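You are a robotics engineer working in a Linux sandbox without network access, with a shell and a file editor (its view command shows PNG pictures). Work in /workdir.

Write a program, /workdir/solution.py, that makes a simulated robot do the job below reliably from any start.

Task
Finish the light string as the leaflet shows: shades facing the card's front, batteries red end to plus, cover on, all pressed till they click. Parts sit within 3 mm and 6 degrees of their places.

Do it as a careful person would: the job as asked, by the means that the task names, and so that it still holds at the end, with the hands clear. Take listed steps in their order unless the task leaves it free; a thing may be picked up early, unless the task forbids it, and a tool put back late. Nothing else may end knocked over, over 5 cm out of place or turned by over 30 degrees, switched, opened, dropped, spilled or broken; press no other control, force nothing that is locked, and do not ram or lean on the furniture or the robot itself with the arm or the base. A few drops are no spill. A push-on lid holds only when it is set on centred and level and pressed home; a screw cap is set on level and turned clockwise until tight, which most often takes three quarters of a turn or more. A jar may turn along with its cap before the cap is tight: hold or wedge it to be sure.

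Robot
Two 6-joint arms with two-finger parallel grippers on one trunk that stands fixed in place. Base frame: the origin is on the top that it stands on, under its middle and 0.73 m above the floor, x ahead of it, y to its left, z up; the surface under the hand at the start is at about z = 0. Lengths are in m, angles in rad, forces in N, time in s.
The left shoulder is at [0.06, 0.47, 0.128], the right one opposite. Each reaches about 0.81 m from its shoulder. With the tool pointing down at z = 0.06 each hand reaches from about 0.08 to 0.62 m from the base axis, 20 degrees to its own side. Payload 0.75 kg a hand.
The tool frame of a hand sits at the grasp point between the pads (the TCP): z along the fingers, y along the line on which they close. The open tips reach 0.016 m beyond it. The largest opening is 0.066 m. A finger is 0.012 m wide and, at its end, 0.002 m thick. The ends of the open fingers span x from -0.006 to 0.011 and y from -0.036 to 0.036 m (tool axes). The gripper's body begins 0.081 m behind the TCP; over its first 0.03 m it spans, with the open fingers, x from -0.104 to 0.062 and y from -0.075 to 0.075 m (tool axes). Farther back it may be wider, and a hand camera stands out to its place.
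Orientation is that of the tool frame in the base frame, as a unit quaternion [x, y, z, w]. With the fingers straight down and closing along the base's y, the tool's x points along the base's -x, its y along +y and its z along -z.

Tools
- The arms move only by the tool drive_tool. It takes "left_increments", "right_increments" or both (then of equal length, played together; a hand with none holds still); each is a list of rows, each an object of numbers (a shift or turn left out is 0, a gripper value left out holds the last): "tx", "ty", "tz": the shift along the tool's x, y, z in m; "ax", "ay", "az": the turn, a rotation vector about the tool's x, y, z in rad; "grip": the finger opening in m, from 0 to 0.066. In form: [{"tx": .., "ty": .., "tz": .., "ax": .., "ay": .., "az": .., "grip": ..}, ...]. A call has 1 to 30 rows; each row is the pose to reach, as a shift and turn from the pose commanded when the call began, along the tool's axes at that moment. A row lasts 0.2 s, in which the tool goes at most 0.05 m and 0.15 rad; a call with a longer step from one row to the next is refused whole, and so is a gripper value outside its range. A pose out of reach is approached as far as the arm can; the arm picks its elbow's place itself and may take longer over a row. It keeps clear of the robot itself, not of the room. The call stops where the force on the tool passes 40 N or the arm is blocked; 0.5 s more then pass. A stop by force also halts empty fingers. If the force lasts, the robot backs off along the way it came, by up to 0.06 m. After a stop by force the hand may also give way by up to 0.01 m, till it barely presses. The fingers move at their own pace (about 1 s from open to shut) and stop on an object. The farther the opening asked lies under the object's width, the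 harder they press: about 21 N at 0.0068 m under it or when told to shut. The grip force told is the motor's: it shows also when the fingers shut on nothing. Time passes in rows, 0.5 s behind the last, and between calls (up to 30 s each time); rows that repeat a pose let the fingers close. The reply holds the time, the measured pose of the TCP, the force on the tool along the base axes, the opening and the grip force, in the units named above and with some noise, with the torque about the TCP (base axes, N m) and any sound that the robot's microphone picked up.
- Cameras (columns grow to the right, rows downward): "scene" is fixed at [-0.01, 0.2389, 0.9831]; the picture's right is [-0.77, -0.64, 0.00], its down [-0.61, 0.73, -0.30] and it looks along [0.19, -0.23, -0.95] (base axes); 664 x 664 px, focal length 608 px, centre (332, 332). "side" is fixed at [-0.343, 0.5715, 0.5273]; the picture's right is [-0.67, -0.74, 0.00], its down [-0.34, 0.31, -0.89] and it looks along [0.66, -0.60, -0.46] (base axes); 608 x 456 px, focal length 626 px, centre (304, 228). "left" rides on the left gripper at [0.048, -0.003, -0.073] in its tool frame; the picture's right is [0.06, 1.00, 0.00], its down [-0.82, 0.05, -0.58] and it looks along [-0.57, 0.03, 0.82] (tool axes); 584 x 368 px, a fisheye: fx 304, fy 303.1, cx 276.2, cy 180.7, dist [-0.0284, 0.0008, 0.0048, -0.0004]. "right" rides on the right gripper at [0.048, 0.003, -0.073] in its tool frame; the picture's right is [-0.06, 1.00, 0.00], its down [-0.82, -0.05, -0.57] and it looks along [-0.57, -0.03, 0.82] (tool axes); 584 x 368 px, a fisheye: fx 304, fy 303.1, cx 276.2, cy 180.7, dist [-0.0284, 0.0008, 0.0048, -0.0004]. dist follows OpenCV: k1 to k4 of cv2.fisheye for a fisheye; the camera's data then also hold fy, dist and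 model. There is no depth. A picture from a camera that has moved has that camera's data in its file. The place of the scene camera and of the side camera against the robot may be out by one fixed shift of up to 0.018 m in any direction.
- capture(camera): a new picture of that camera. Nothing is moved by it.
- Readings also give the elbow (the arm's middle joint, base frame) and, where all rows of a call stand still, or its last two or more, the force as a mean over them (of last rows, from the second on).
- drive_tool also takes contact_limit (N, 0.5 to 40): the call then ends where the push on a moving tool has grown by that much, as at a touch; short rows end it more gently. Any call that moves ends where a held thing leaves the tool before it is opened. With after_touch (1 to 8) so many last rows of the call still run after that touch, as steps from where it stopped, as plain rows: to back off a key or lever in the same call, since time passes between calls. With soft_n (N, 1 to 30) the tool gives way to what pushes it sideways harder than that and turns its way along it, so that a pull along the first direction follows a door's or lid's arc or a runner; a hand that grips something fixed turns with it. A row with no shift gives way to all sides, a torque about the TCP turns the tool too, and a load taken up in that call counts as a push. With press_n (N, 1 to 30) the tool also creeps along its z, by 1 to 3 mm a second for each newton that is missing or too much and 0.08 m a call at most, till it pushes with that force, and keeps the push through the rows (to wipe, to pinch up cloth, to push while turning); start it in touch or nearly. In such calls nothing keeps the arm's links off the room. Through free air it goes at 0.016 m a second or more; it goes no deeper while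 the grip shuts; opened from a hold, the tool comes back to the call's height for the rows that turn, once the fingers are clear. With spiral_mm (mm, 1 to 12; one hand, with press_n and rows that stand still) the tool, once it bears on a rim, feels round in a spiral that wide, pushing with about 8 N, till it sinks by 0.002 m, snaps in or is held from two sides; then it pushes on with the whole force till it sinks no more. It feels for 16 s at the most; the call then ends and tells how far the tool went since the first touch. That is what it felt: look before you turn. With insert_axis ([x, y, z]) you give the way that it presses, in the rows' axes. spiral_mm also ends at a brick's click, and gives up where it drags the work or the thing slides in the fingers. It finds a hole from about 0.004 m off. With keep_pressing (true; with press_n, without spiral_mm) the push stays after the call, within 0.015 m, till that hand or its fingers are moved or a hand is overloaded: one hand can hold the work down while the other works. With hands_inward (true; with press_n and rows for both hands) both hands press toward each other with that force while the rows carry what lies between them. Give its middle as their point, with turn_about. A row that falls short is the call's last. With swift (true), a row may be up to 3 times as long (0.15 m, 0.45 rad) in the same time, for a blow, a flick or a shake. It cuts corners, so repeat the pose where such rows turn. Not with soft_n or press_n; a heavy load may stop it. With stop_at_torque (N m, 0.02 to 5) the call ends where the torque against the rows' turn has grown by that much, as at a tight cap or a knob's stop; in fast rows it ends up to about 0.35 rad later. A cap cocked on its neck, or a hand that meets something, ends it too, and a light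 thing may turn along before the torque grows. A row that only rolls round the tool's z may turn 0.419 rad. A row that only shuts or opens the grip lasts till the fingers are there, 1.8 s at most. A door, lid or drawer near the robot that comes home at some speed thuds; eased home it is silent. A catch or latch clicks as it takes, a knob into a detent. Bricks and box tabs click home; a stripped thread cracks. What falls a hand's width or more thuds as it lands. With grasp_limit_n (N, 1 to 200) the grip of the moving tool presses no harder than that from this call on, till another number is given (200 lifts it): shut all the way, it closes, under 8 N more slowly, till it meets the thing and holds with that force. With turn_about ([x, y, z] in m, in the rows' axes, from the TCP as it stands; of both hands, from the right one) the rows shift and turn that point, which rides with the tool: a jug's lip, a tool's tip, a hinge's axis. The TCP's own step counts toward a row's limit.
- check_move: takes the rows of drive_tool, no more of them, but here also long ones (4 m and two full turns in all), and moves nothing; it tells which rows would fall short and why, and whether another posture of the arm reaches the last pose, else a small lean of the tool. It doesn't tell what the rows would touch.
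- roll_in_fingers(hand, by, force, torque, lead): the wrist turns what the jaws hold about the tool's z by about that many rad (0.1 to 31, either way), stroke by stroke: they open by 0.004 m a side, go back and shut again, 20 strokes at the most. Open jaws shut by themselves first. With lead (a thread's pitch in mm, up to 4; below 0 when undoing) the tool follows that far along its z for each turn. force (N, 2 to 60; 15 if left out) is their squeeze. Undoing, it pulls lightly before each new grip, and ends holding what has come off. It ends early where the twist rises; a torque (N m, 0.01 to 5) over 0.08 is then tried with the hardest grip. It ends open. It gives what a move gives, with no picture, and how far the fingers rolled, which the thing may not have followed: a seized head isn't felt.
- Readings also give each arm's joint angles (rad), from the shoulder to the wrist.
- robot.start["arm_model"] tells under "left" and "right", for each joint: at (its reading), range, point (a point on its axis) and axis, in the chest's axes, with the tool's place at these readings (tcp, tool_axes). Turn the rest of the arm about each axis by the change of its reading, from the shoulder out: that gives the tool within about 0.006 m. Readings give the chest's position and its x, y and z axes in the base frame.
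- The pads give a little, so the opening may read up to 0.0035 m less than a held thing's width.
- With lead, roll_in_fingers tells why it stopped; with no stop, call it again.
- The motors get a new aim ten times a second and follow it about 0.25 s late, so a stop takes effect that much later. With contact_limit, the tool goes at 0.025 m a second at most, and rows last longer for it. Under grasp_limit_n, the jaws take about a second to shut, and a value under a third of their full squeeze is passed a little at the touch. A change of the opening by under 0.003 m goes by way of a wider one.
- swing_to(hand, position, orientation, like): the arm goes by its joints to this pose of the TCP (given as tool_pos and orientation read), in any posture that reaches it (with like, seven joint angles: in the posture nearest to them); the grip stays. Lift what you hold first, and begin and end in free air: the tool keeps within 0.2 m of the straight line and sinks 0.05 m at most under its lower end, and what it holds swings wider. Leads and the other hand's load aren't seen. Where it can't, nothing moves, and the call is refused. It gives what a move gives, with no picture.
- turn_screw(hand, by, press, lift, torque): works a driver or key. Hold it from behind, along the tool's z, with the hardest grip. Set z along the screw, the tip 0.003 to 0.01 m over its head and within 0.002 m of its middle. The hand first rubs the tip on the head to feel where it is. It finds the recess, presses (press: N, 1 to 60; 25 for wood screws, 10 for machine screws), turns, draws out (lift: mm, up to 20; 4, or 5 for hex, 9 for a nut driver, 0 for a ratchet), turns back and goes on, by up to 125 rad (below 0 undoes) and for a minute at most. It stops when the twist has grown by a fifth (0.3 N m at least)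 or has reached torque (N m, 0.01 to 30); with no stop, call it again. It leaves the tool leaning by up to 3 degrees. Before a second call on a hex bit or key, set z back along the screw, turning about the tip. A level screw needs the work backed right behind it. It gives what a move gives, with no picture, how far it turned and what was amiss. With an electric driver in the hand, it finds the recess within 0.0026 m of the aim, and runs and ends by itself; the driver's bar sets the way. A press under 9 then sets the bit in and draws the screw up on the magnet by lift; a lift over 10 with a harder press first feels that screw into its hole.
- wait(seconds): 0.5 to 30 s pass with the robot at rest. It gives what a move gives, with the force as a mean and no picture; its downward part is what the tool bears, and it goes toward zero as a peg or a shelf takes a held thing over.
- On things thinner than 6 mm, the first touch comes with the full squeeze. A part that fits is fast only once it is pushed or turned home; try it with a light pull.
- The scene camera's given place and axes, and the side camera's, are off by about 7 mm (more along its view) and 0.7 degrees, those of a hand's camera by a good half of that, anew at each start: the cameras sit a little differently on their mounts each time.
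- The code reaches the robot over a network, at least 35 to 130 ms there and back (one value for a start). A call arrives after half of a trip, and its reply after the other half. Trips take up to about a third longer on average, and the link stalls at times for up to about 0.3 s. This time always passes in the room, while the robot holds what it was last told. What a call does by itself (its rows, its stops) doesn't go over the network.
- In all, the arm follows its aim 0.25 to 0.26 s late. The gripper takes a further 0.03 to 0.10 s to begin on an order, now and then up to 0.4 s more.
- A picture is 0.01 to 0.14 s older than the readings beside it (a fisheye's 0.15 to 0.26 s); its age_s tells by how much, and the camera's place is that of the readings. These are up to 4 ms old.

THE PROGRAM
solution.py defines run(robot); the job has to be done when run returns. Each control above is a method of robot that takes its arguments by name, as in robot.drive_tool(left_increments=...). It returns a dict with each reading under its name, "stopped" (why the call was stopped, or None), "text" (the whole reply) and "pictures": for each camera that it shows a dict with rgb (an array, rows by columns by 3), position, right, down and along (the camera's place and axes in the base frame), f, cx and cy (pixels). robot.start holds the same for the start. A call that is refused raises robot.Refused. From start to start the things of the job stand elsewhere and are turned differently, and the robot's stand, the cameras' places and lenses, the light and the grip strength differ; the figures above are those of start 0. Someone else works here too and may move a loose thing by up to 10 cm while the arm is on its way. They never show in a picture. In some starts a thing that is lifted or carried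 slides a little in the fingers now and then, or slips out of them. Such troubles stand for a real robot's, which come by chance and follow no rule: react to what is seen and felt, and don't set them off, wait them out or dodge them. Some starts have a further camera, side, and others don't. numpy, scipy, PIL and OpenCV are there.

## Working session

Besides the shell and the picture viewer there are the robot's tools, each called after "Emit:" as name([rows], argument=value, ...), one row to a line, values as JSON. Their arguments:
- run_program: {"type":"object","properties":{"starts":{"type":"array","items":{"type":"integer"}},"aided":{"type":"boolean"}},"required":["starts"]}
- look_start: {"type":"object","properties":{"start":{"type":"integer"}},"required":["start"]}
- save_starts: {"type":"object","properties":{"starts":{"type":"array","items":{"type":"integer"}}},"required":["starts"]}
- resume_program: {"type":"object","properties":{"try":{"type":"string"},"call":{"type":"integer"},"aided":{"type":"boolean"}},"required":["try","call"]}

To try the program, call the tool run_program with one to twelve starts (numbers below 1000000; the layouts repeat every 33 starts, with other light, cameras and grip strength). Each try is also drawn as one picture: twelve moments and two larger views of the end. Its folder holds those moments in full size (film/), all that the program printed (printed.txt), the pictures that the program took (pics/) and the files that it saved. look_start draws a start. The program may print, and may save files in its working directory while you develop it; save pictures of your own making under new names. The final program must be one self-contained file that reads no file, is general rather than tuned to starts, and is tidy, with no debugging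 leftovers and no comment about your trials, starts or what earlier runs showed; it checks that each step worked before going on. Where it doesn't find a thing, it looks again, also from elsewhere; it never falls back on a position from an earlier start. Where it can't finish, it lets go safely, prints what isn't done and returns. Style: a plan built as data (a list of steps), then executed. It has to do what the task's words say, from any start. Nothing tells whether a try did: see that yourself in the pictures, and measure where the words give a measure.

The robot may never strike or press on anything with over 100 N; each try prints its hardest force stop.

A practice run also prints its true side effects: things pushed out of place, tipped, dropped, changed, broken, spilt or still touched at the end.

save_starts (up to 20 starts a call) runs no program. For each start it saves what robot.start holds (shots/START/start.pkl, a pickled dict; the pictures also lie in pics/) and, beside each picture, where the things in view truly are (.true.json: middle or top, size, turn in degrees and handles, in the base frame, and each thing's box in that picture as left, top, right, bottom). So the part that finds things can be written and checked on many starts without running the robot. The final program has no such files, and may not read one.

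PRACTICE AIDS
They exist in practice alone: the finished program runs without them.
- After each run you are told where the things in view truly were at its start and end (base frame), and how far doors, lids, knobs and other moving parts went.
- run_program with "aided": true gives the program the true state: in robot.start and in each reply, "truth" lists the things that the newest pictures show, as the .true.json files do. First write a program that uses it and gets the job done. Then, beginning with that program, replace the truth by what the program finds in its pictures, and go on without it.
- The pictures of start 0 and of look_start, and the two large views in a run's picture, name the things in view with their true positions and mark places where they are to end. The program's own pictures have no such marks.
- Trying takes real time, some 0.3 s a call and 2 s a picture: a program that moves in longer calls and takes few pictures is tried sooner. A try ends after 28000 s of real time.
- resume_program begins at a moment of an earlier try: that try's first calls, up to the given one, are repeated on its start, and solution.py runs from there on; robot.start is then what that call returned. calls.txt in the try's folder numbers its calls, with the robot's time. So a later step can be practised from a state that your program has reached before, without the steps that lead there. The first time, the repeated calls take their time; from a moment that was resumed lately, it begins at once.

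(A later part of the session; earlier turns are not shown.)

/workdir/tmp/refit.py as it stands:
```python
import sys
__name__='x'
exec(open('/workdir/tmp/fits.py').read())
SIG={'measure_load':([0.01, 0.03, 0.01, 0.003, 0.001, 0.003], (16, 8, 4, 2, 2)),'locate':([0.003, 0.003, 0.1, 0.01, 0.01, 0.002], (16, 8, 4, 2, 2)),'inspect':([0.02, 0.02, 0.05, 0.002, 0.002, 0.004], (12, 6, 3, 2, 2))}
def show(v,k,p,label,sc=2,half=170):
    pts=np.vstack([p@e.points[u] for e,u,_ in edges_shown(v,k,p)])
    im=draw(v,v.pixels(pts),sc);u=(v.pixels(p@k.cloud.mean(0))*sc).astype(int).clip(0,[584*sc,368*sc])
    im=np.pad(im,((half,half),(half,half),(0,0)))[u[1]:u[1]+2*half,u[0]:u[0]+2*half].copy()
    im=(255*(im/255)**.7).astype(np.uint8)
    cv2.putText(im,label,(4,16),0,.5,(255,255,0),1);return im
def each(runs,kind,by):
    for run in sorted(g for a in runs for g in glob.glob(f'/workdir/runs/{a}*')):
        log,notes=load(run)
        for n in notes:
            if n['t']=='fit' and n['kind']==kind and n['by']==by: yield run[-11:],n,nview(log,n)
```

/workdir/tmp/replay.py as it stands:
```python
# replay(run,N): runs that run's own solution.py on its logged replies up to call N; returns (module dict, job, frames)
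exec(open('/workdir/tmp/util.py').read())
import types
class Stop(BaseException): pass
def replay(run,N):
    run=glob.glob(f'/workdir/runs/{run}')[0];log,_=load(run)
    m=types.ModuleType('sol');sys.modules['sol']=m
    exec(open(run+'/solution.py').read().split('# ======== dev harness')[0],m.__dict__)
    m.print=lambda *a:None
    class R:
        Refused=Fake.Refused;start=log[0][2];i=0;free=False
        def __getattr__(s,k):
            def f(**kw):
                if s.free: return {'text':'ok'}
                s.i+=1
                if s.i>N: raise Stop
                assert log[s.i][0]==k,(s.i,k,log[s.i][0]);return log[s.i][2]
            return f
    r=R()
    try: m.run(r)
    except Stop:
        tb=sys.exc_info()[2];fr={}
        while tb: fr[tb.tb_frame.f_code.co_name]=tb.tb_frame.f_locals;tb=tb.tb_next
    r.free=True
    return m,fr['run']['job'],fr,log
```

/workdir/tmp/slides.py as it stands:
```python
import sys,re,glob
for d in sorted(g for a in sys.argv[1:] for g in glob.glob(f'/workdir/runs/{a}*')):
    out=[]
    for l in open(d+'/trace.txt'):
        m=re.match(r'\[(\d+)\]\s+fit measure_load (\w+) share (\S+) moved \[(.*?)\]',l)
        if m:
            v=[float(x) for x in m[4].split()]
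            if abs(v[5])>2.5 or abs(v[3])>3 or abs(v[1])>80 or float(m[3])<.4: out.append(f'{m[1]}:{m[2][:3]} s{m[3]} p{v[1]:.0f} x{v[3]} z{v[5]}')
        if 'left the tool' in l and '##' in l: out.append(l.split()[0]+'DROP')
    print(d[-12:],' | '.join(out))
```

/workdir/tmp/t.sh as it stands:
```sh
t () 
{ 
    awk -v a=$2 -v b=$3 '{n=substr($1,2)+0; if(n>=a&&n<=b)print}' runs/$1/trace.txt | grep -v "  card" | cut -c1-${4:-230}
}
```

```bash
cd /workdir
mkdir -p keep; cp core.py keep/core_014.py; . tmp/t.sh; python3 tmp/slides.py 014; echo; t 014_start9 505 600 190 | grep -v "share 0\.[0-6]"; echo; t 014_start19 495 530 190; echo; t 014_start7 555 575 190
```

```text
/014_start10 87:pum s0.73 p5 x0.7 z-7.2 | 87:pum s0.68 p-42 x-0.4 z-6.9 | 87:pum s0.67 p-24 x0.8 z-7.8 | 87:pum s0.65 p-72 x-1.1 z-6.4 | 87:pum s0.54 p-23 x0.9 z-8.3 | 87:pum s0.60 p-30 x0.8 z-2.7 | 87:pum s0.59 p-27 x0.8 z-8.6 | 92:pum s0.75 p-0 x-0.2 z-5.9 | 92:pum s0.69 p-12 x-0.5 z-5.5 | 92:pum s0.70 p-28 x-0.2 z-6.7 | 92:pum s0.68 p-83 x-1.4 z1.0 | 92:pum s0.66 p-83 x-1.4 z-5.0 | 92:pum s0.64 p-23 x-0.3 z-7.3 | 92:pum s0.52 p-71 x-0.8 z-4.8 | 92:pum s0.67 p-13 x-0.4 z-7.7 | 147:gho s0.97 p-16 x0.3 z-3.7 | 257:cau s0.84 p-4 x-0.1 z-3.0 | 520:cov s0.76 p-15 x0.5 z-6.2 | 520:cov s0.62 p-52 x-0.4 z-4.7 | 520:cov s0.61 p48 x0.3 z-6.5 | 520:cov s0.52 p-130 x-3.0 z2.7 | 520:cov s0.54 p-127 x-3.2 z-0.6 | 520:cov s0.50 p35 x2.7 z-3.2 | 520:cov s0.54 p105 x2.6 z-7.6 | 520:cov s0.21 p-13 x-0.2 z3.5 | 520:cov s0.23 p-13 x-0.4 z-1.2 | 520:cov s0.16 p5 x-0.1 z-2.8 | 520:cov s0.40 p7 x6.4 z-3.9
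/014_start11 33:pum s0.69 p10 x-0.4 z-7.9 | 33:pum s0.43 p-60 x-2.6 z-3.9 | 33:pum s0.60 p-26 x-0.3 z-2.6 | 33:pum s0.61 p-25 x-0.3 z-8.6 | 33:pum s0.35 p5 x-3.6 z2.5 | 33:pum s0.60 p-36 x-0.3 z-3.2 | 33:pum s0.59 p-26 x-0.1 z-9.1 | 33:pum s0.57 p-13 x0.0 z-3.2 | 33:pum s0.39 p2 x-0.7 z-5.3 | 36:pum s0.64 p-17 x-0.1 z-6.5 | 36:pum s0.60 p-29 x-0.4 z-6.2 | 36:pum s0.59 p-51 x-0.5 z-7.2 | 36:pum s0.70 p-68 x-0.9 z-5.7 | 36:pum s0.61 p45 x0.9 z-7.1 | 36:pum s0.38 p-27 x-1.1 z-0.6 | 36:pum s0.54 p-2 x-0.6 z-7.2 | 73:pum s0.69 p-5 x-1.0 z-6.0 | 73:pum s0.65 p-26 x-1.7 z-5.6 | 73:pum s0.66 p-35 x-1.0 z-6.7 | 73:pum s0.63 p-81 x-2.9 z0.9 | 73:pum s0.41 p-66 x-3.7 z2.7 | 73:pum s0.59 p-18 x-0.7 z-6.9 | 73:pum s0.61 p-30 x-0.8 z-7.4 | 109:pum s0.30 p-19 x-4.8 z-0.8 | 109:pum s0.46 p-23 x-4.6 z-2.5 | 109:pum s0.27 p-4 x-4.9 z1.6 | 109:pum s0.58 p-34 x-3.1 z-1.5 | 109:pum s0.34 p-23 x-5.5 z1.5 | 109:pum s0.69 p20 x-1.0 z-2.8 | 109:pum s0.28 p22 x-3.7 z1.1 | 109:pum s0.47 p-22 x-3.2 z-0.7 | 109:pum s0.26 p19 x-5.7 z3.7 | 109:pum s0.66 p19 x-1.3 z-2.7 | 109:pum s0.26 p-6 x-4.5 z0.5 | 115:pum s0.70 p2 x-0.1 z-5.9 | 115:pum s0.72 p-24 x-0.5 z-6.1 | 115:pum s0.72 p-27 x-0.2 z-6.3 | 115:pum s0.62 p-32 x-0.3 z-6.6 | 115:pum s0.68 p5 x0.2 z-6.5 | 115:pum s0.68 p16 x-0.6 z-5.9 | 169:gho s1.01 p24 x0.9 z-2.6
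/014_start12 37:pum s0.73 p-5 x-0.2 z-6.0 | 37:pum s0.67 p-12 x-0.1 z-6.1 | 37:pum s0.65 p-39 x-0.2 z-7.0 | 37:pum s0.58 p-10 x0.3 z-6.2 | 37:pum s0.62 p7 x0.5 z-7.2 | 37:pum s0.51 p-69 x-0.5 z-4.6 | 37:pum s0.64 p9 x-0.1 z-7.3 | 93:pum s0.65 p5 x0.7 z-6.6 | 93:pum s0.56 p-64 x-0.8 z-6.4 | 93:pum s0.59 p-48 x-0.3 z-7.0 | 93:pum s0.54 p-24 x-0.6 z-5.8 | 93:pum s0.50 p-9 x0.4 z-7.2 | 93:pum s0.47 p-24 x-0.9 z-5.8 | 93:pum s0.53 p57 x1.0 z-6.0 | 123:pum s0.74 p-2 x-0.3 z-5.8 | 123:pum s0.68 p-18 x-0.5 z-5.6 | 123:pum s0.71 p-36 x-0.5 z-6.6 | 123:pum s0.54 p48 x0.5 z-4.9 | 123:pum s0.71 p14 x0.3 z-6.9 | 123:pum s0.48 p-63 x-0.9 z-3.5 | 123:pum s0.43 p-5 x-1.3 z-4.5 | 176:gho s1.01 p-15 x0.1 z-2.7 | 316:cau s0.75 p4 x0.8 z-7.3 | 316:cau s0.72 p-122 x-1.9 z-0.6 | 316:cau s0.74 p-192 x-2.5 z-7.0 | 316:cau s0.75 p196 x3.8 z-0.8 | 316:cau s0.77 p197 x3.8 z-6.9 | 316:cau s0.25 p-70 x-1.6 z-0.8 | 316:cau s0.27 p-207 x-5.4 z2.6 | 316:cau s0.28 p-2 x1.1 z-4.0 | 316:cau s0.19 p1 x-3.3 z6.9 | 316:cau s0.18 p-62 x-1.7 z-0.6 | 316:cau s0.19 p-38 x-2.3 z-4.1 | 316:cau s0.15 p27 x0.2 z-4.7 | 316:cau s0.18 p6 x-5.3 z5.9 | 626:cov s0.74 p-8 x1.0 z-7.7 | 626:cov s0.59 p-86 x-1.6 z0.2 | 626:cov s0.57 p-54 x-0.4 z-6.0 | 626:cov s0.60 p23 x2.5 z-7.0 | 626:cov s0.28 p-29 x0.3 z1.5 | 626:cov s0.26 p-29 x0.2 z-3.8 | 626:cov s0.48 p108 x3.9 z-1.9 | 626:cov s0.43 p34 x3.6 z-7.4 | 626:cov s0.20 p-2 x-0.5 z-2.0 | 626:cov s0.19 p-8 x-1.6 z-0.3 | 626:cov s0.20 p5 x0.9 z-1.7 | 626:cov s0.20 p16 x0.8 z-6.9
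/014_start13 32:pum s0.36 p-21 x-4.1 z0.6 | 32:pum s0.41 p10 x-3.2 z-1.6 | 32:pum s0.31 p-4 x-2.4 z-2.2 | 32:pum s0.41 p-23 x-4.6 z1.7 | 32:pum s0.63 p6 x-0.2 z-2.9 | 32:pum s0.33 p18 x-2.0 z-1.5 | 32:pum s0.39 p3 x-4.7 z3.5 | 32:pum s0.65 p8 x-0.4 z-2.8 | 32:pum s0.39 p-0 x-2.5 z-1.6 | 39:pum s0.69 p-4 x-0.2 z-6.0 | 39:pum s0.58 p-26 x-0.4 z-6.1 | 39:pum s0.60 p-18 x-0.0 z-6.5 | 39:pum s0.61 p-49 x-0.6 z-6.2 | 39:pum s0.62 p19 x0.4 z-6.6 | 39:pum s0.59 p22 x-0.3 z-6.4 | 86:pum s0.75 p11 x0.2 z-3.3 | 86:pum s0.42 p12 x-0.4 z-6.4 | 86:pum s0.64 p-36 x-0.8 z-3.0 | 86:pum s0.50 p-79 x-2.1 z-5.8 | 86:pum s0.61 p-17 x0.3 z-3.9 | 86:pum s0.60 p-19 x0.3 z-9.9 | 86:pum s0.60 p-79 x-1.6 z-2.7 | 86:pum s0.31 p5 x-2.4 z0.4 | 86:pum s0.56 p-16 x0.5 z-4.5 | 86:pum s0.57 p-8 x0.7 z-10.4 | 86:pum s0.46 p-60 x-0.9 z-3.4 | 86:pum s0.35 p-15 x-2.0 z-2.7 | 86:pum s0.56 p-36 x0.1 z-4.8 | 86:pum s0.39 p-2 x-0.0 z-7.9 | 92:pum s0.75 p2 x-0.0 z-5.9 | 92:pum s0.67 p-38 x-0.3 z-5.7 | 92:pum s0.67 p-30 x-0.6 z-6.7 | 92:pum s0.61 p-88 x-0.7 z0.6 | 92:pum s0.60 p-88 x-0.7 z-5.4 | 92:pum s0.59 p4 x-0.7 z-7.0 | 92:pum s0.43 p-33 x0.8 z-5.5 | 92:pum s0.35 p18 x-2.1 z-3.3 | 145:gho s0.97 p4 x1.8 z-3.4 | 243:gho s0.95 p-12 x1.0 z-3.2 | 296:cau s0.72 p-17 x-1.3 z-7.7 | 296:cau s0.70 p-197 x-3.8 z-1.8 | 296:cau s0.71 p-198 x-3.8 z-7.8 | 296:cau s0.72 p166 x1.4 z-1.1 | 296:cau s0.13 p32 x-1.2 z-1.2 | 296:cau s0.24 p-102 x-3.2 z-1.3 | 296:cau s0.25 p-21 x1.9 z2.8 | 296:cau s0.36 p-4 x0.6 z-5.8 | 296:cau s0.13 p9 x-3.7 z4.6 | 296:cau s0.19 p-41 x-3.3 z-0.4 | 296:cau s0.16 p-31 x-3.6 z-4.4 | 296:cau s0.20 p28 x-0.9 z-5.7 | 296:cau s0.13 p15 x-5.9 z4.2 | 301:cau s0.74 p-17 x-0.8 z-5.6 | 301:cau s0.72 p-205 x-3.3 z0.2 | 301:cau s0.69 p-204 x-3.2 z-5.9 | 301:cau s0.74 p175 x1.9 z1.0 | 301:cau s0.74 p175 x1.9 z-5.0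 | 301:cau s0.27 p-115 x-2.7 z0.8 | 301:cau s0.60 p-300 x-4.3 z-5.3 | 301:cau s0.35 p13 x-0.6 z-2.1 | 301:cau s0.13 p6 x-3.2 z0.5 | 301:cau s0.18 p-26 x-2.0 z0.0 | 301:cau s0.17 p-19 x-2.2 z-4.5 | 301:cau s0.31 p35 x-2.6 z-3.1 | 301:cau s0.00 p0 x0.0 z0.0 | 357:cau s0.74 p-36 x-2.4 z-7.0 | 357:cau s0.75 p-196 x-3.8 z-1.8 | 357:cau s0.43 p-150 x-1.9 z-8.3 | 357:cau s0.70 p142 x0.0 z-0.3 | 357:cau s0.69 p146 x0.2 z-6.3 | 357:cau s0.34 p-137 x-6.2 z1.1 | 357:cau s0.24 p-49 x1.3 z1.8 | 357:cau s0.34 p61 x-0.1 z-3.1 | 357:cau s0.00 p0 x0.0 z0.0 | 357:cau s0.12 p-22 x-5.0 z0.5 | 357:cau s0.00 p0 x0.0 z0.0 | 357:cau s0.14 p6 x-3.4 z-3.0 | 357:cau s0.00 p0 x0.0 z0.0 | 584:cov s0.61 p-15 x-0.7 z-4.7 | 584:cov s0.62 p-154 x-3.6 z0.4 | 584:cov s0.51 p-111 x-3.5 z-3.3 | 584:cov s0.46 p65 x1.9 z3.3 | 584:cov s0.48 p63 x1.9 z-2.6 | 584:cov s0.35 p-10 x-3.2 z4.0 | 584:cov s0.37 p23 x-2.8 z-0.7 | 584:cov s0.18 p10 x-0.2 z-1.6 | 584:cov s0.35 p13 x5.8 z-3.1 | 584:cov s0.07 p2 x-2.2 z3.4 | 584:cov s0.00 p0 x0.0 z0.0 | 584:cov s0.15 p8 x0.7 z-2.0 | 584:cov s0.19 p5 x-0.6 z-3.4
/014_start19 33:pum s0.74 p3 x1.1 z-7.6 | 33:pum s0.67 p-23 x0.4 z-7.3 | 33:pum s0.68 p-26 x1.2 z-8.3 | 33:pum s0.63 p-85 x-0.8 z-0.8 | 33:pum s0.62 p-69 x-0.6 z-6.7 | 33:pum s0.60 p-17 x1.5 z-2.8 | 33:pum s0.60 p-16 x1.5 z-8.8 | 33:pum s0.62 p-22 x1.3 z-3.0 | 33:pum s0.61 p-8 x1.6 z-8.8 | 37:pum s0.73 p-7 x-0.0 z-6.3 | 37:pum s0.64 p-1 x-0.0 z-5.9 | 37:pum s0.67 p-36 x-0.3 z-7.3 | 37:pum s0.61 p-95 x-1.2 z0.7 | 37:pum s0.62 p-95 x-1.2 z-5.3 | 37:pum s0.59 p-20 x-0.2 z-7.9 | 37:pum s0.38 p-62 x0.1 z-0.0 | 37:pum s0.52 p-32 x0.1 z-4.9 | 37:pum s0.64 p-21 x-0.5 z-2.6 | 37:pum s0.63 p-18 x-0.5 z-8.5 | 85:pum s0.69 p11 x0.7 z-8.2 | 85:pum s0.67 p-18 x-0.1 z-7.9 | 85:pum s0.65 p-15 x0.9 z-2.8 | 85:pum s0.67 p-14 x0.9 z-8.7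 | 85:pum s0.46 p-11 x-0.8 z-5.1 | 85:pum s0.65 p6 x1.3 z-3.0 | 85:pum s0.65 p5 x1.3 z-9.0 | 85:pum s0.41 p11 x-1.0 z-2.8 | 85:pum s0.65 p1 x1.1 z-3.1 | 85:pum s0.65 p5 x1.2 z-9.0 | 91:pum s0.73 p5 x0.1 z-6.0 | 91:pum s0.69 p-30 x-0.3 z-5.7 | 91:pum s0.64 p-20 x-0.1 z-6.8 | 91:pum s0.61 p-69 x-0.6 z-5.6 | 91:pum s0.62 p1 x0.0 z-7.3 | 91:pum s0.56 p-20 x0.6 z-5.0 | 91:pum s0.64 p-0 x-0.5 z-7.7 | 261:cau s0.71 p-28 x-1.1 z-5.4 | 261:cau s0.71 p-195 x-3.0 z0.1 | 261:cau s0.64 p-209 x-3.6 z-5.5 | 261:cau s0.69 p163 x2.0 z1.0 | 261:cau s0.68 p164 x2.0 z-5.0 | 261:cau s0.32 p-108 x-3.7 z2.3 | 261:cau s0.59 p-304 x-5.1 z-4.4 | 261:cau s0.34 p5 x0.4 z-3.1 | 261:cau s0.09 p5 x-1.7 z-2.2 | 261:cau s0.21 p-38 x-3.0 z1.7 | 261:cau s0.18 p-31 x-2.9 z-2.9 | 261:cau s0.33 p22 x-1.0 z-4.8 | 261:cau s0.14 p5 x-5.4 z3.6 | [511]DROP | 533:cov s0.85 p-19 x-4.9 z6.6
s/014_start2 36:pum s0.71 p3 x-0.0 z-5.9 | 36:pum s0.68 p-4 x-0.3 z-5.6 | 36:pum s0.67 p-27 x-0.0 z-6.6 | 36:pum s0.68 p-30 x-0.3 z-6.1 | 36:pum s0.62 p7 x0.8 z-7.1 | 36:pum s0.45 p-80 x-0.7 z0.7 | 36:pum s0.52 p-58 x-0.7 z-4.7 | 36:pum s0.65 p10 x0.4 z-7.1 | 208:gho s0.99 p3 x0.7 z-2.7 | 351:cau s0.94 p2 x0.7 z-2.8 | 568:cov s0.14 p2 x-2.1 z6.4 | 568:cov s0.16 p6 x-3.1 z3.1 | 568:cov s0.15 p-0 x-0.6 z6.7 | 568:cov s0.14 p2 x-1.5 z3.2 | 568:cov s0.19 p-3 x-2.5 z2.7 | 568:cov s0.17 p6 x-3.8 z2.2 | 568:cov s0.06 p9 x-3.5 z4.2 | 568:cov s0.16 p11 x0.9 z3.9 | 568:cov s0.23 p0 x-4.3 z8.5 | 568:cov s0.23 p-12 x-4.8 z3.0 | 568:cov s0.11 p68 x-1.3 z3.8 | 568:cov s0.10 p54 x-3.0 z0.9 | 568:cov s0.64 p-58 x-7.1 z4.8 | 568:cov s0.40 p-51 x-4.7 z4.2
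s/014_start3 31:pum s0.74 p6 x-0.2 z-6.8 | 31:pum s0.68 p4 x-0.6 z-6.5 | 31:pum s0.69 p-26 x-0.1 z-7.6 | 31:pum s0.68 p-92 x-2.3 z0.1 | 31:pum s0.65 p-92 x-2.3 z-5.9 | 31:pum s0.64 p-14 x0.1 z-7.8 | 31:pum s0.64 p-23 x-0.1 z-8.2 | 100:pum s0.73 p17 x1.4 z-5.7 | 100:pum s0.65 p-33 x-0.0 z-5.3 | 100:pum s0.66 p-19 x0.8 z-6.2 | 100:pum s0.58 p30 x0.5 z-4.9 | 100:pum s0.65 p5 x1.2 z-6.3 | 100:pum s0.60 p-53 x-0.8 z-5.0 | 100:pum s0.59 p26 x1.1 z-5.4 | 133:pum s0.66 p15 x1.6 z-2.6 | 133:pum s0.65 p16 x1.6 z-8.5 | 133:pum s0.61 p79 x2.2 z-2.8 | 133:pum s0.58 p-28 x0.5 z-8.2 | 133:pum s0.54 p-28 x1.5 z-3.4 | 133:pum s0.55 p-26 x1.5 z-9.4 | 133:pum s0.58 p-81 x-0.5 z-1.7 | 133:pum s0.58 p-82 x-0.5 z-7.7 | 133:pum s0.55 p-16 x1.7 z-3.6 | 133:pum s0.54 p-13 x1.7 z-9.5 | 133:pum s0.37 p-39 x0.4 z-2.3 | 133:pum s0.56 p-26 x1.4 z-4.0 | 133:pum s0.55 p-24 x1.5 z-9.9 | 142:pum s0.73 p4 x-0.0 z-5.8 | 142:pum s0.66 p-35 x-0.4 z-5.3 | 142:pum s0.59 p-30 x-0.5 z-6.9 | 142:pum s0.63 p-101 x-1.0 z1.3 | 142:pum s0.65 p-102 x-1.0 z-4.7 | 142:pum s0.61 p-13 x-0.6 z-7.6 | 142:pum s0.50 p-76 x0.1 z-4.4 | 142:pum s0.60 p-37 x-1.4 z-2.7 | 142:pum s0.44 p-10 x-1.6 z-5.4 | 236:gho s1.00 p-14 x1.2 z-2.8 | 617:cov s0.93 p-12 x-0.2 z5.4
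s/014_start5 31:pum s0.70 p5 x0.1 z-8.4 | 31:pum s0.74 p-173 x-3.0 z-7.9 | 31:pum s0.61 p-25 x0.3 z-3.1 | 31:pum s0.63 p-23 x0.3 z-9.1 | 31:pum s0.36 p-18 x-1.8 z-4.0 | 31:pum s0.59 p-15 x0.6 z-3.6 | 31:pum s0.60 p-14 x0.6 z-9.6 | 31:pum s0.38 p-69 x-1.3 z-1.8 | 31:pum s0.56 p-26 x0.3 z-3.9 | 31:pum s0.36 p13 x0.4 z-7.4 | 34:pum s0.69 p-6 x-0.2 z-6.1 | 34:pum s0.63 p-26 x-0.3 z-5.9 | 34:pum s0.68 p-35 x-0.4 z-7.0 | 34:pum s0.60 p-81 x-0.8 z0.2 | 34:pum s0.61 p-78 x-0.8 z-5.7 | 34:pum s0.62 p-5 x-0.2 z-7.4 | 34:pum s0.49 p-44 x0.2 z-5.6 | 34:pum s0.61 p-25 x-1.2 z-8.1 | 85:pum s0.75 p16 x0.1 z-2.7 | 94:pum s0.75 p1 x-0.1 z-5.9 | 94:pum s0.68 p-37 x-0.4 z-5.7 | 94:pum s0.64 p-37 x-0.6 z-6.8 | 94:pum s0.64 p-88 x-0.9 z0.6 | 94:pum s0.64 p-89 x-1.0 z-5.4 | 94:pum s0.64 p-21 x-0.8 z-7.2 | 94:pum s0.45 p-77 x-0.0 z-5.6 | 94:pum s0.45 p25 x-1.3 z-4.7 | 245:cau s0.70 p-4 x0.9 z-4.8 | 245:cau s0.63 p-112 x-1.3 z2.0 | 245:cau s0.73 p-189 x-1.9 z-4.8 | 245:cau s0.69 p175 x3.4 z2.0 | 245:cau s0.72 p171 x3.2 z-3.9 | 245:cau s0.32 p-99 x-1.7 z2.6 | 245:cau s0.34 p-112 x-2.0 z-3.1 | 245:cau s0.34 p9 x0.6 z-1.3 | 245:cau s0.35 p14 x0.8 z-7.3 | 245:cau s0.20 p-38 x-1.7 z1.0 | 245:cau s0.22 p-58 x-2.0 z-2.2 | 245:cau s0.35 p26 x-0.9 z-2.9 | 245:cau s0.19 p8 x-4.4 z8.6 | 460:bat s0.70 p-12 x-0.6 z-5.1 | 460:bat s0.67 p-79 x3.3 z-7.7 | 460:bat s0.60 p-10 x0.8 z-2.9 | 460:bat s0.00 p0 x0.0 z0.0 | 460:bat s0.00 p0 x0.0 z0.0 | 460:bat s0.56 p14 x-1.1 z7.6 | 460:bat s0.00 p0 x0.0 z0.0 | 460:bat s0.00 p0 x0.0 z0.0 | 460:bat s0.52 p-2 x-1.9 z8.8 | 460:bat s0.49 p3 x-1.9 z2.9 | 543:bat s0.62 p-16 x1.0 z-3.7 | 558:bat s0.75 p-9 x-1.1 z-4.1 | 558:bat s0.68 p-81 x3.5 z-6.8 | 558:bat s0.55 p10 x0.6 z2.9 | 558:bat s0.40 p-14 x-4.4 z-4.3 | 558:bat s0.00 p0 x0.0 z0.0 | 558:bat s0.55 p24 x-2.5 z8.6 | 558:bat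 s0.57 p12 x-2.7 z2.9 | 558:bat s0.00 p0 x0.0 z0.0 | 558:bat s0.00 p0 x0.0 z0.0 | 558:bat s0.55 p7 x-4.4 z10.8 | 558:bat s0.58 p11 x-4.4 z5.0 | 574:bat s0.68 p-70 x3.1 z-6.1 | 574:bat s0.70 p-96 x1.8 z-9.9 | 574:bat s0.52 p14 x0.6 z3.8 | 574:bat s0.36 p-14 x-4.3 z-4.1 | 574:bat s0.00 p0 x0.0 z0.0 | 574:bat s0.52 p26 x-2.6 z9.8 | 574:bat s0.51 p14 x-2.9 z4.2 | 574:bat s0.00 p0 x0.0 z0.0 | 574:bat s0.00 p0 x0.0 z0.0 | 574:bat s0.53 p0 x-4.7 z12.6 | 574:bat s0.50 p9 x-4.7 z6.8 | 592:bat s0.67 p-20 x-1.1 z-4.0 | 592:bat s0.62 p-91 x3.3 z-7.6 | 592:bat s0.48 p-18 x1.4 z-3.0 | 592:bat s0.00 p0 x0.0 z0.0 | 592:bat s0.00 p0 x0.0 z0.0 | 592:bat s0.52 p24 x-0.8 z8.4 | 592:bat s0.51 p12 x-1.1 z2.8 | 592:bat s0.00 p0 x0.0 z0.0 | 592:bat s0.00 p0 x0.0 z0.0 | 592:bat s0.49 p12 x-2.8 z6.2 | 609:bat s0.72 p-14 x-1.0 z-4.5 | 609:bat s0.67 p-93 x3.2 z-7.6 | 609:bat s0.66 p88 x-3.7 z8.1 | 609:bat s0.64 p61 x-4.8 z3.9 | 609:bat s0.00 p0 x0.0 z0.0 | 609:bat s0.00 p0 x0.0 z0.0 | 609:bat s0.33 p4 x3.5 z2.8 | 609:bat s0.34 p9 x0.4 z0.8 | 609:bat s0.00 p0 x0.0 z0.0 | 609:bat s0.00 p0 x0.0 z0.0 | 609:bat s0.23 p1 x-0.3 z-0.4 | 609:bat s0.26 p2 x1.2 z0.8
s/014_start6 34:pum s0.71 p13 x0.3 z-4.4 | 34:pum s0.70 p-10 x-0.4 z-4.0 | 34:pum s0.69 p-13 x0.4 z-5.0 | 34:pum s0.62 p-70 x-1.5 z-3.6 | 34:pum s0.63 p-19 x0.4 z-5.4 | 34:pum s0.45 p-54 x-1.2 z-3.5 | 34:pum s0.63 p-8 x0.6 z-5.7 | 37:pum s0.75 p-5 x-0.2 z-6.1 | 37:pum s0.68 p4 x-0.7 z-5.7 | 37:pum s0.66 p-29 x0.4 z-6.7 | 37:pum s0.69 p-76 x-2.4 z-4.9 | 37:pum s0.55 p-14 x1.0 z-6.8 | 37:pum s0.47 p-19 x-3.4 z1.9 | 37:pum s0.61 p-14 x1.4 z-7.2 | 85:pum s0.67 p16 x0.5 z-8.0 | 85:pum s0.73 p-164 x-2.6 z-7.4 | 85:pum s0.59 p-22 x0.6 z-2.8 | 85:pum s0.59 p-21 x0.6 z-8.8 | 85:pum s0.39 p10 x-2.9 z3.1 | 85:pum s0.59 p-11 x0.9 z-3.2 | 85:pum s0.61 p-10 x0.9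 z-9.2 | 85:pum s0.35 p25 x-1.7 z-0.3 | 85:pum s0.55 p-16 x0.8 z-3.5 | 85:pum s0.55 p-14 x0.8 z-9.4 | 92:pum s0.75 p-4 x-0.1 z-6.1 | 92:pum s0.65 p-35 x-0.6 z-5.7 | 92:pum s0.63 p-7 x0.1 z-6.8 | 92:pum s0.61 p-80 x-0.9 z-5.6 | 92:pum s0.63 p3 x0.1 z-7.4 | 92:pum s0.39 p-65 x-0.0 z0.2 | 92:pum s0.42 p-32 x0.3 z-5.4 | 92:pum s0.63 p40 x0.1 z-7.3 | 139:gho s0.91 p23 x0.8 z-3.6 | 202:gho s0.97 p-9 x1.9 z-3.8 | 307:cau s0.75 p1 x0.1 z-3.9 | 307:cau s0.73 p-134 x-3.0 z3.3 | 307:cau s0.75 p-181 x-2.4 z-4.1 | 307:cau s0.44 p-44 x-7.3 z7.7 | 307:cau s0.45 p-42 x-7.3 z1.8 | 307:cau s0.35 p-150 x-5.8 z6.0 | 307:cau s0.57 p-259 x-5.4 z-1.5 | 307:cau s0.42 p86 x-5.0 z7.6 | 307:cau s0.38 p83 x-5.0 z1.4 | 307:cau s0.12 p-36 x-2.7 z0.7 | 307:cau s0.11 p-34 x-4.6 z-0.8 | 307:cau s0.31 p9 x-2.9 z-1.5 | 307:cau s0.00 p0 x0.0 z0.0 | 334:cau s0.96 p-3 x0.1 z-2.7 | 548:cov s0.86 p6 x-1.2 z4.4
s/014_start7 35:pum s0.72 p10 x-0.1 z-7.3 | 35:pum s0.73 p-174 x-3.3 z-6.8 | 35:pum s0.64 p-14 x0.2 z-8.0 | 35:pum s0.33 p-23 x-3.5 z2.0 | 35:pum s0.61 p-2 x0.6 z-8.4 | 35:pum s0.36 p-8 x-2.2 z-1.5 | 35:pum s0.59 p-12 x0.3 z-2.7 | 35:pum s0.58 p-5 x0.4 z-8.5 | 39:pum s0.72 p-3 x-0.1 z-6.0 | 39:pum s0.63 p-50 x-0.9 z-5.7 | 39:pum s0.58 p-29 x-0.1 z-6.7 | 39:pum s0.57 p-65 x-0.9 z-5.9 | 39:pum s0.55 p19 x0.7 z-7.0 | 39:pum s0.35 p-17 x-1.0 z-1.4 | 39:pum s0.54 p17 x0.0 z-7.1 | 88:pum s0.75 p30 x0.0 z3.0 | 111:pum s0.74 p2 x0.0 z-6.0 | 111:pum s0.65 p-9 x-0.5 z-5.6 | 111:pum s0.65 p-29 x0.0 z-6.8 | 111:pum s0.62 p-87 x-1.8 z1.0 | 111:pum s0.63 p-88 x-1.8 z-5.0 | 111:pum s0.65 p-21 x0.0 z-7.1 | 111:pum s0.43 p-23 x-1.1 z-2.8 | 111:pum s0.62 p-28 x-0.1 z-7.6 | 269:cau s0.79 p2 x-0.4 z-3.5 | [572]DROP
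s/014_start8 33:pum s0.73 p14 x2.6 z-5.8 | 33:pum s0.72 p-12 x1.9 z-5.5 | 33:pum s0.61 p16 x3.2 z-0.4 | 33:pum s0.62 p-17 x2.7 z-6.6 | 33:pum s0.69 p-83 x0.6 z0.9 | 33:pum s0.69 p-84 x0.6 z-5.0 | 33:pum s0.61 p-20 x2.7 z-6.9 | 33:pum s0.42 p-58 x1.2 z-5.2 | 33:pum s0.59 p-5 x2.9 z-7.1 | 36:pum s0.74 p-8 x-0.2 z-6.2 | 36:pum s0.68 p-12 x-0.5 z-5.5 | 36:pum s0.65 p-40 x0.0 z-7.6 | 36:pum s0.65 p-107 x-2.1 z1.7 | 36:pum s0.64 p-105 x-2.1 z-4.2 | 36:pum s0.59 p-21 x0.5 z-8.3 | 36:pum s0.47 p-71 x-1.1 z-3.7 | 36:pum s0.58 p-17 x0.8 z-3.0 | 36:pum s0.57 p-15 x0.8 z-8.9 | 83:pum s0.61 p-7 x0.9 z-8.4 | 83:pum s0.70 p-146 x-1.6 z-7.9 | 83:pum s0.61 p-10 x1.4 z-2.9 | 83:pum s0.59 p-7 x1.4 z-8.8 | 83:pum s0.56 p-8 x0.5 z-2.7 | 83:pum s0.37 p-16 x-1.6 z-1.2 | 83:pum s0.51 p-4 x1.6 z-3.1 | 83:pum s0.50 p-15 x1.4 z-9.1 | 83:pum s0.45 p-82 x-0.6 z-1.7 | 83:pum s0.35 p11 x-0.9 z-2.1 | 83:pum s0.56 p-21 x1.3 z-3.4 | 83:pum s0.36 p8 x1.0 z-6.4 | 87:pum s0.66 p-18 x-0.3 z-6.3 | 87:pum s0.63 p-24 x-0.2 z-6.0 | 87:pum s0.59 p-55 x-0.8 z-7.2 | 87:pum s0.55 p-12 x0.4 z-5.7 | 87:pum s0.57 p15 x0.2 z-7.5 | 87:pum s0.47 p-57 x0.4 z-5.1 | 87:pum s0.42 p1 x-1.4 z-5.3 | 160:gho s0.65 p-5 x2.5 z-2.9 | 160:gho s0.69 p40 x1.5 z-3.5 | 160:gho s0.63 p-19 x-2.7 z6.6 | 160:gho s0.38 p40 x1.5 z-2.2 | 160:gho s0.53 p56 x6.0 z-5.7 | 160:gho s0.57 p-23 x-5.7 z9.4 | 160:gho s0.59 p-27 x-6.4 z7.2 | 160:gho s0.54 p1 x-3.2 z-1.0 | 160:gho s0.32 p1 x-2.4 z3.9 | 160:gho s0.31 p-13 x-5.9 z6.3 | 160:gho s0.52 p-10 x-8.0 z10.3 | 160:gho s0.27 p-32 x-2.4 z-0.7 | 160:gho s0.49 p-82 x1.5 z-0.5 | 183:gho s0.59 p25 x0.2 z3.4 | 183:gho s0.68 p19 x-3.2 z7.6 | 183:gho s0.55 p-6 x-2.9 z4.3 | 183:gho s0.48 p67 x4.7 z-2.4 | 183:gho s0.49 p67 x3.7 z-3.1 | 183:gho s0.49 p24 x-3.2 z3.7 | 183:gho s0.44 p-15 x-4.1 z7.6 | 183:gho s0.18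 p-2 x1.7 z-3.8 | 183:gho s0.52 p-11 x-3.4 z3.7 | 183:gho s0.54 p32 x-6.6 z13.1 | 183:gho s0.51 p-92 x1.1 z-8.5 | 183:gho s0.59 p-20 x-0.9 z4.8 | 211:gho s0.65 p-9 x-4.1 z6.0 | 211:gho s0.64 p-18 x-4.5 z2.1 | 211:gho s0.53 p66 x5.0 z-3.7 | 211:gho s0.52 p36 x4.0 z-4.2 | 211:gho s0.47 p21 x-2.1 z3.2 | 211:gho s0.18 p31 x1.2 z-2.1 | 211:gho s0.46 p13 x5.7 z-4.4 | 211:gho s0.31 p-0 x0.5 z-1.8 | 211:gho s0.44 p-3 x-3.3 z6.1 | 211:gho s0.45 p-73 x1.5 z-9.8 | 211:gho s0.62 p-33 x1.4 z2.7 | 233:gho s0.67 p20 x-3.9 z5.6 | 233:gho s0.39 p9 x-0.1 z0.9 | 233:gho s0.53 p65 x5.8 z-5.1 | 233:gho s0.54 p16 x4.8 z-5.8 | 233:gho s0.40 p23 x-2.7 z6.8 | 233:gho s0.37 p14 x-2.4 z1.9 | 233:gho s0.25 p-27 x-3.3 z0.4 | 233:gho s0.21 p11 x1.1 z0.8 | 233:gho s0.36 p8 x-3.1 z6.7 | 233:gho s0.41 p-5 x-4.6 z3.9 | 233:gho s0.30 p-64 x-2.7 z-4.1 | 233:gho s0.42 p-128 x2.1 z-3.5 | 257:gho s0.61 p26 x0.4 z-4.5 | 257:gho s0.72 p8 x-3.2 z3.1 | 257:gho s0.70 p19 x-3.8 z0.6 | 257:gho s0.52 p58 x5.9 z-5.9 | 257:gho s0.48 p-2 x4.6 z-5.2 | 257:gho s0.69 p-20 x-6.3 z6.9 | 257:gho s0.69 p-17 x-6.8 z3.8 | 257:gho s0.41 p-5 x-6.1 z3.8 | 257:gho s0.25 p20 x-0.3 z1.4 | 257:gho s0.49 p-37 x-7.9 z9.8 | 257:gho s0.56 p-22 x-8.1 z6.2 | 257:gho s0.33 p-6 x-2.9 z0.3 | 257:gho s0.30 p-38 x2.7 z0.5 | 455:cau s0.75 p-4 x-0.1 z-6.0 | 455:cau s0.66 p-121 x-2.2 z0.7 | 455:cau s0.75 p-196 x-2.8 z-5.9 | 455:cau s0.72 p150 x0.8 z1.4 | 455:cau s0.76 p155 x1.0 z-4.7 | 455:cau s0.30 p-93 x-2.3 z1.2 | 455:cau s0.29 p-87 x-2.2 z-4.7 | 455:cau s0.37 p14 x-1.4 z-2.2 | 455:cau s0.13 p2 x-4.8 z7.7 | 455:cau s0.19 p-69 x-1.1 z-0.8 | 455:cau s0.20 p-77 x-2.1 z-3.9 | 455:cau s0.24 p42 x-1.2 z-5.1 | 455:cau s0.05 p-10 x1.6 z3.7 | 503:cau s0.74 p-13 x-2.2 z-5.9 | 503:cau s0.75 p-199 x-5.0 z0.0 | 503:cau s0.75 p-195 x-4.8 z-6.1 | 503:cau s0.68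 p130 x-1.4 z1.7 | 503:cau s0.69 p130 x-1.5 z-4.2 | 503:cau s0.36 p-163 x-8.2 z3.9 | 503:cau s0.17 p-81 x2.9 z-4.5 | 503:cau s0.37 p72 x-1.6 z-0.9 | 503:cau s0.00 p0 x0.0 z0.0 | 503:cau s0.08 p-6 x-3.0 z-1.4 | 503:cau s0.10 p-15 x-4.3 z-3.8 | 503:cau s0.27 p10 x-2.7 z-3.3 | 503:cau s0.00 p0 x0.0 z0.0
s/014_start9 40:pum s0.69 p2 x-0.1 z-5.9 | 40:pum s0.66 p-10 x-0.3 z-5.7 | 40:pum s0.67 p-23 x-0.0 z-6.7 | 40:pum s0.62 p-51 x-0.4 z-6.1 | 40:pum s0.64 p12 x0.6 z-7.3 | 40:pum s0.57 p-72 x-0.6 z-4.5 | 40:pum s0.66 p12 x0.1 z-7.4 | 87:pum s0.79 p4 x0.3 z-2.9 | 179:gho s1.03 p-20 x0.2 z-2.8 | 292:cau s0.74 p-4 x-0.1 z-6.0 | 292:cau s0.63 p-120 x-2.4 z0.9 | 292:cau s0.72 p-199 x-3.1 z-5.7 | 292:cau s0.69 p184 x2.4 z0.5 | 292:cau s0.67 p183 x2.4 z-5.5 | 292:cau s0.28 p-38 x-1.8 z1.4 | 292:cau s0.62 p-309 x-5.1 z-4.1 | 292:cau s0.33 p-1 x-0.4 z-2.9 | 292:cau s0.14 p-0 x-3.0 z3.0 | 292:cau s0.21 p-93 x-2.1 z1.3 | 292:cau s0.26 p-59 x-2.2 z-3.0 | 292:cau s0.18 p21 x-0.2 z-5.2 | 292:cau s0.18 p9 x-6.4 z5.6 | 580:cov s0.88 p16 x-1.1 z2.8 | 603:cov s0.92 p9 x-1.0 z5.0

[506]     ['heard: snap']
[506]   lower True left -0.1 miss [-1.  -1.3  0.1] z [53.1 51.1 48.6 47.5 45.7 44.7 44.2 43.4 40.1] Fz [1.7 2.5 1.2 0.8 2.2 5.2 7.5 8.9 7.3]
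[511]    fit inspect battery share 0.91 moved [ 1.8 -0.1 -5.7 -0.2 -0.7 -1.2] at [ 209.7 -112.8   13.3]
[511] INSPECT [ 0.   0.  -5.7 -0.2 -0.7 -1.2]
[511] ## done: fit the front battery
[511] STUDY right cover [ 132.5 -339.6    0. ] yaw 120.0
[514]    fit locate cover share 0.78 moved [-0.6  4.5 34.9  2.5  2.   2.2] at [ 135.  -339.5    2.2]
[515] PICK cover [ 135.  -339.5    2.2] yaw 122.0 right [ 135.  -339.5    2.2] yaw 122.0 
[519]    fit locate cover share 0.97 moved [-0.2 -0.9  4.4 -2.3 -2.  -3.2] at [ 132.7 -341.6   -1. ]
[529]     ['stops so far: 1, the hardest at 47 N', 'stopped in row 1 (right hand): the force on the tool passed its limit at 47 N (the readings are from after the stop); the commanded pose i
[529] ## fit the cover: the right hand was stopped: stopped in row 1 (right hand): the force on the tool passed its limit at 47 N (the readings are from after the stop); the commanded pose i
[529] RECOVER
[530]     ['stops so far: 1, the hardest at 47 N']
[531]     ['stops so far: 1, the hardest at 47 N']
[532]     ['stops so far: 1, the hardest at 47 N']
[532]   grip 0.0285 -> 0.0288 tool [ 138.6 -337.5   26.2]
[533]     ['stops so far: 1, the hardest at 47 N']
[534] PICK cover [ 132.7 -341.6   -1. ] yaw 122.2 right [ 132.7 -341.6   -1. ] yaw 122.2 
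[536]     ['stops so far: 1, the hardest at 47 N']
[537]    fit locate cover share 0.97 moved [-1.  -0.2  0.5  1.3 -2.5 -0.3] at [ 134.  -344.    -1.3]
[538]     ['stops so far: 1, the hardest at 47 N']
[539]     ['stops so far: 1, the hardest at 47 N']
[540]     ['stops so far: 1, the hardest at 47 N']
[541]     ['stops so far: 1, the hardest at 47 N']
[542]     ['stops so far: 1, the hardest at 47 N']
[543]     ['stops so far: 1, the hardest at 47 N']
[544]     ['stops so far: 1, the hardest at 47 N']
[545]     ['stops so far: 2, the hardest at 47 N', 'stopped in row 3 (right hand): the force on the tool passed its limit at 41 N (the readings are from after the stop); the commanded pose i
[545] ## fit the cover: the right hand was stopped: stopped in row 3 (right hand): the force on the tool passed its limit at 41 N (the readings are from after the stop); the commanded pose i
[545] RECOVER
[546]     ['stops so far: 2, the hardest at 47 N']
[547]     ['stops so far: 2, the hardest at 47 N']
[548]     ['stops so far: 2, the hardest at 47 N']
[548]   grip 0.0318 -> 0.0317 tool [ 141.1 -338.2   25.1]
[549]     ['stops so far: 2, the hardest at 47 N']
[550] PICK cover [ 134.  -344.    -1.3] yaw 122.3 right [ 134.  -344.    -1.3] yaw 122.3 
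[552]     ['stops so far: 2, the hardest at 47 N']
[553]    fit locate cover share 0.97 moved [-1.9 -0.5  1.8  0.2 -1.7  0. ] at [ 134.2 -345.8   -1.3]
[554]     ['stops so far: 2, the hardest at 47 N']
[555]     ['stops so far: 2, the hardest at 47 N']
[556]     ['stops so far: 2, the hardest at 47 N']
[557]     ['stops so far: 2, the hardest at 47 N']
[558]     ['stops so far: 2, the hardest at 47 N']
[559]     ['stops so far: 2, the hardest at 47 N']
[560]     ['stops so far: 2, the hardest at 47 N']
[561]     ['stops so far: 2, the hardest at 47 N']
[562]     ['stops so far: 3, the hardest at 47 N', 'stopped in row 1 (right hand): the force on the tool passed its limit at 47 N (the readings are from after the stop); the commanded pose i
[562] ## fit the cover: the right hand was stopped: stopped in row 1 (right hand): the force on the tool passed its limit at 47 N (the readings are from after the stop); the commanded pose i
[562] RECOVER
[563]     ['stops so far: 3, the hardest at 47 N']
[564]     ['stops so far: 3, the hardest at 47 N']
[565]     ['stops so far: 3, the hardest at 47 N']
[565]   grip 0.0298 -> 0.0295 tool [ 140.8 -342.    25.3]
[566]     ['stops so far: 3, the hardest at 47 N']
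[567] PICK cover [ 134.2 -345.8   -1.3] yaw 122.4 right [ 134.2 -345.8   -1.3] yaw 122.4 
[569]     ['stops so far: 3, the hardest at 47 N']
[570]    fit locate cover share 0.92 moved [-1.8 -0.4 -1.3  2.9 -6.3  0.2] at [ 137.1 -352.    -1.1]
[571]     ['stops so far: 3, the hardest at 47 N']
[572]     ['stops so far: 3, the hardest at 47 N']
[573]     ['stops so far: 3, the hardest at 47 N']
[574]     ['stops so far: 3, the hardest at 47 N']
[575]     ['stops so far: 3, the hardest at 47 N']
[575]   grip 0 -> 0.009 tool [ 144.5 -347.3   24.7]
[576]     ['stops so far: 3, the hardest at 47 N']
[576] SET_DOWN right right
[579]     ['stops so far: 3, the hardest at 47 N']
[580]    fit measure_load cover share 0.88 moved [ 1.1 15.5 -5.7 -1.1 -0.1  2.8] at [-7.1 -0.1 27.1]
[581]     ['stops so far: 3, the hardest at 47 N']
[582]     ['stops so far: 3, the hardest at 47 N']
[583]     ['stops so far: 3, the hardest at 47 N']
[584]     ['stops so far: 3, the hardest at 47 N']
[585]     ['stops so far: 3, the hardest at 47 N']
[585]   lower False left -1.0 miss [2.7 1.9 1. ] z [24.7 20.  17.1 15.6] Fz [2.1 1.6 2.  6.6]
[586]     ['stops so far: 3, the hardest at 47 N']
[587]     ['stops so far: 3, the hardest at 47 N']
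[587]   grip 0.023 -> 0.0229 tool [  86.  -220.2   25.3]
[588]     ['stops so far: 3, the hardest at 47 N']
[589] PICK cover [  77.3 -221.9    0. ] yaw 89.4 right [  77.3 -221.9    0. ] yaw 89.4 
[591]     ['stops so far: 3, the hardest at 47 N']
[592]    fit locate cover share 0.89 moved [-0.4 -1.4  0.2 -0.1  0.2 -0.2] at [  77.2 -221.8   -0.2]
[593]     ['stops so far: 3, the hardest at 47 N']
[594]     ['stops so far: 3, the hardest at 47 N']
[595]     ['stops so far: 3, the hardest at 47 N']
[596]     ['stops so far: 3, the hardest at 47 N']
[597]     ['stops so far: 3, the hardest at 47 N']
[598]     ['stops so far: 3, the hardest at 47 N']
[599]     ['stops so far: 3, the hardest at 47 N']
[599]   grip 0 -> 0.0088 tool [  80.5 -221.2   26.7]
[600]     ['stops so far: 3, the hardest at 47 N']
[600] SET_ON right [ 224.9 -112.1   22.5] yaw 0.2 

[496]    fit locate cover share 0.52 moved [ -2.1  -1.2 -92.3  -3.1   2.5   6.5] at [ 101.6 -329.5    6.5]
[496]    fit locate cover share 0.73 moved [ -1.8  -0.1 -90.1  -1.4  -3.9  -0.9] at [ 103.3 -335.8   -0.9]
[497] PICK cover [ 103.3 -335.8   -0.9] yaw -117.7 right [ 103.3 -335.8   -0.9] yaw 62.3 
[501]    fit locate cover share 0.77 moved [-0.3  0.2 -1.4  0.6  0.8  0.3] at [ 103.9 -335.1   -0.6]
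[501]    fit locate cover share 0.51 moved [ 0.3 -0.1 -1.1 -1.1 -2.1  9. ] at [ 102.2 -337.9    8. ]
[507]   grip 0 -> 0.0307 tool [ 108.  -327.8   23.9]
[508] SET_DOWN right right
[511]     ['stopped in row 1 (right hand): the held thing left the tool; the commanded pose is now the measured one']
[511] ## fit the cover: the right hand was stopped: stopped in row 1 (right hand): the held thing left the tool; the commanded pose is now the measured one
[511] RECOVER
[513] SEARCH cover
[516] stock [('cov', 1.0, [123.0, -300.0])]
[516] STUDY right cover [ 122.7 -299.9    0. ] yaw 60.0
[520]    fit locate cover share 0.88 moved [-2.  -0.2  5.2  4.9 -1.9 -1.5] at [ 123.6 -301.9   -1.5]
[520]    fit locate cover share 0.58 moved [-0.5 -0.2  6.4  9.7 -5.  -9.1] at [ 128.4 -305.    -9.1]
[521] PICK cover [ 123.6 -301.9   -1.5] yaw 60.3 right [ 123.6 -301.9   -1.5] yaw 60.3 
[525]    fit locate cover share 0.92 moved [ 0.4 -0.1 -0.3  0.1  0.5  0.7] at [ 123.7 -301.3   -0.7]
[525]    fit locate cover share 0.56 moved [-0.1  0.2 -1.1  3.9 -1.1 -8.8] at [ 127.5 -303.   -10.3]
[528]   grip 0 -> 0.0313 tool [ 126.9 -295.3   25.5]
[529] SET_DOWN right right

[556]   lower False left -1.5 miss [0.1 0.9 1.5] z [34.1 31.4 29.1 26.6] Fz [1.5 0.9 2.9 6.7]
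[558]   grip 0.045 -> 0.0448 tool [  83.3 -160.9   25.1]
[560] PICK cover [  79.8 -161.     0. ] yaw 0.3 right [  79.8 -161.     0. ] yaw -179.7 
[563]    fit locate cover share 0.77 moved [-1.9  3.1  0.6 -0.8 -1.3 -0.7] at [  79.  -162.2   -0.7]
[563]    fit locate cover share 0.44 moved [ 0.5  0.   1.8  2.8 -3.7  7.3] at [  82.7 -164.7    7.3]
[569]   grip 0 -> 0.0087 tool [  79.2 -159.7   25.9]
[570] SET_ON right [ 264.4 -184.6   22.5] yaw 0.4 
[572]     ['stopped in row 23 (right hand): the held thing left the tool; the commanded pose is now the measured one']
[572] ## fit the cover: the right hand was stopped: stopped in row 23 (right hand): the held thing left the tool; the commanded pose is now the measured one
[572] RECOVER
[574] SEARCH cover
```

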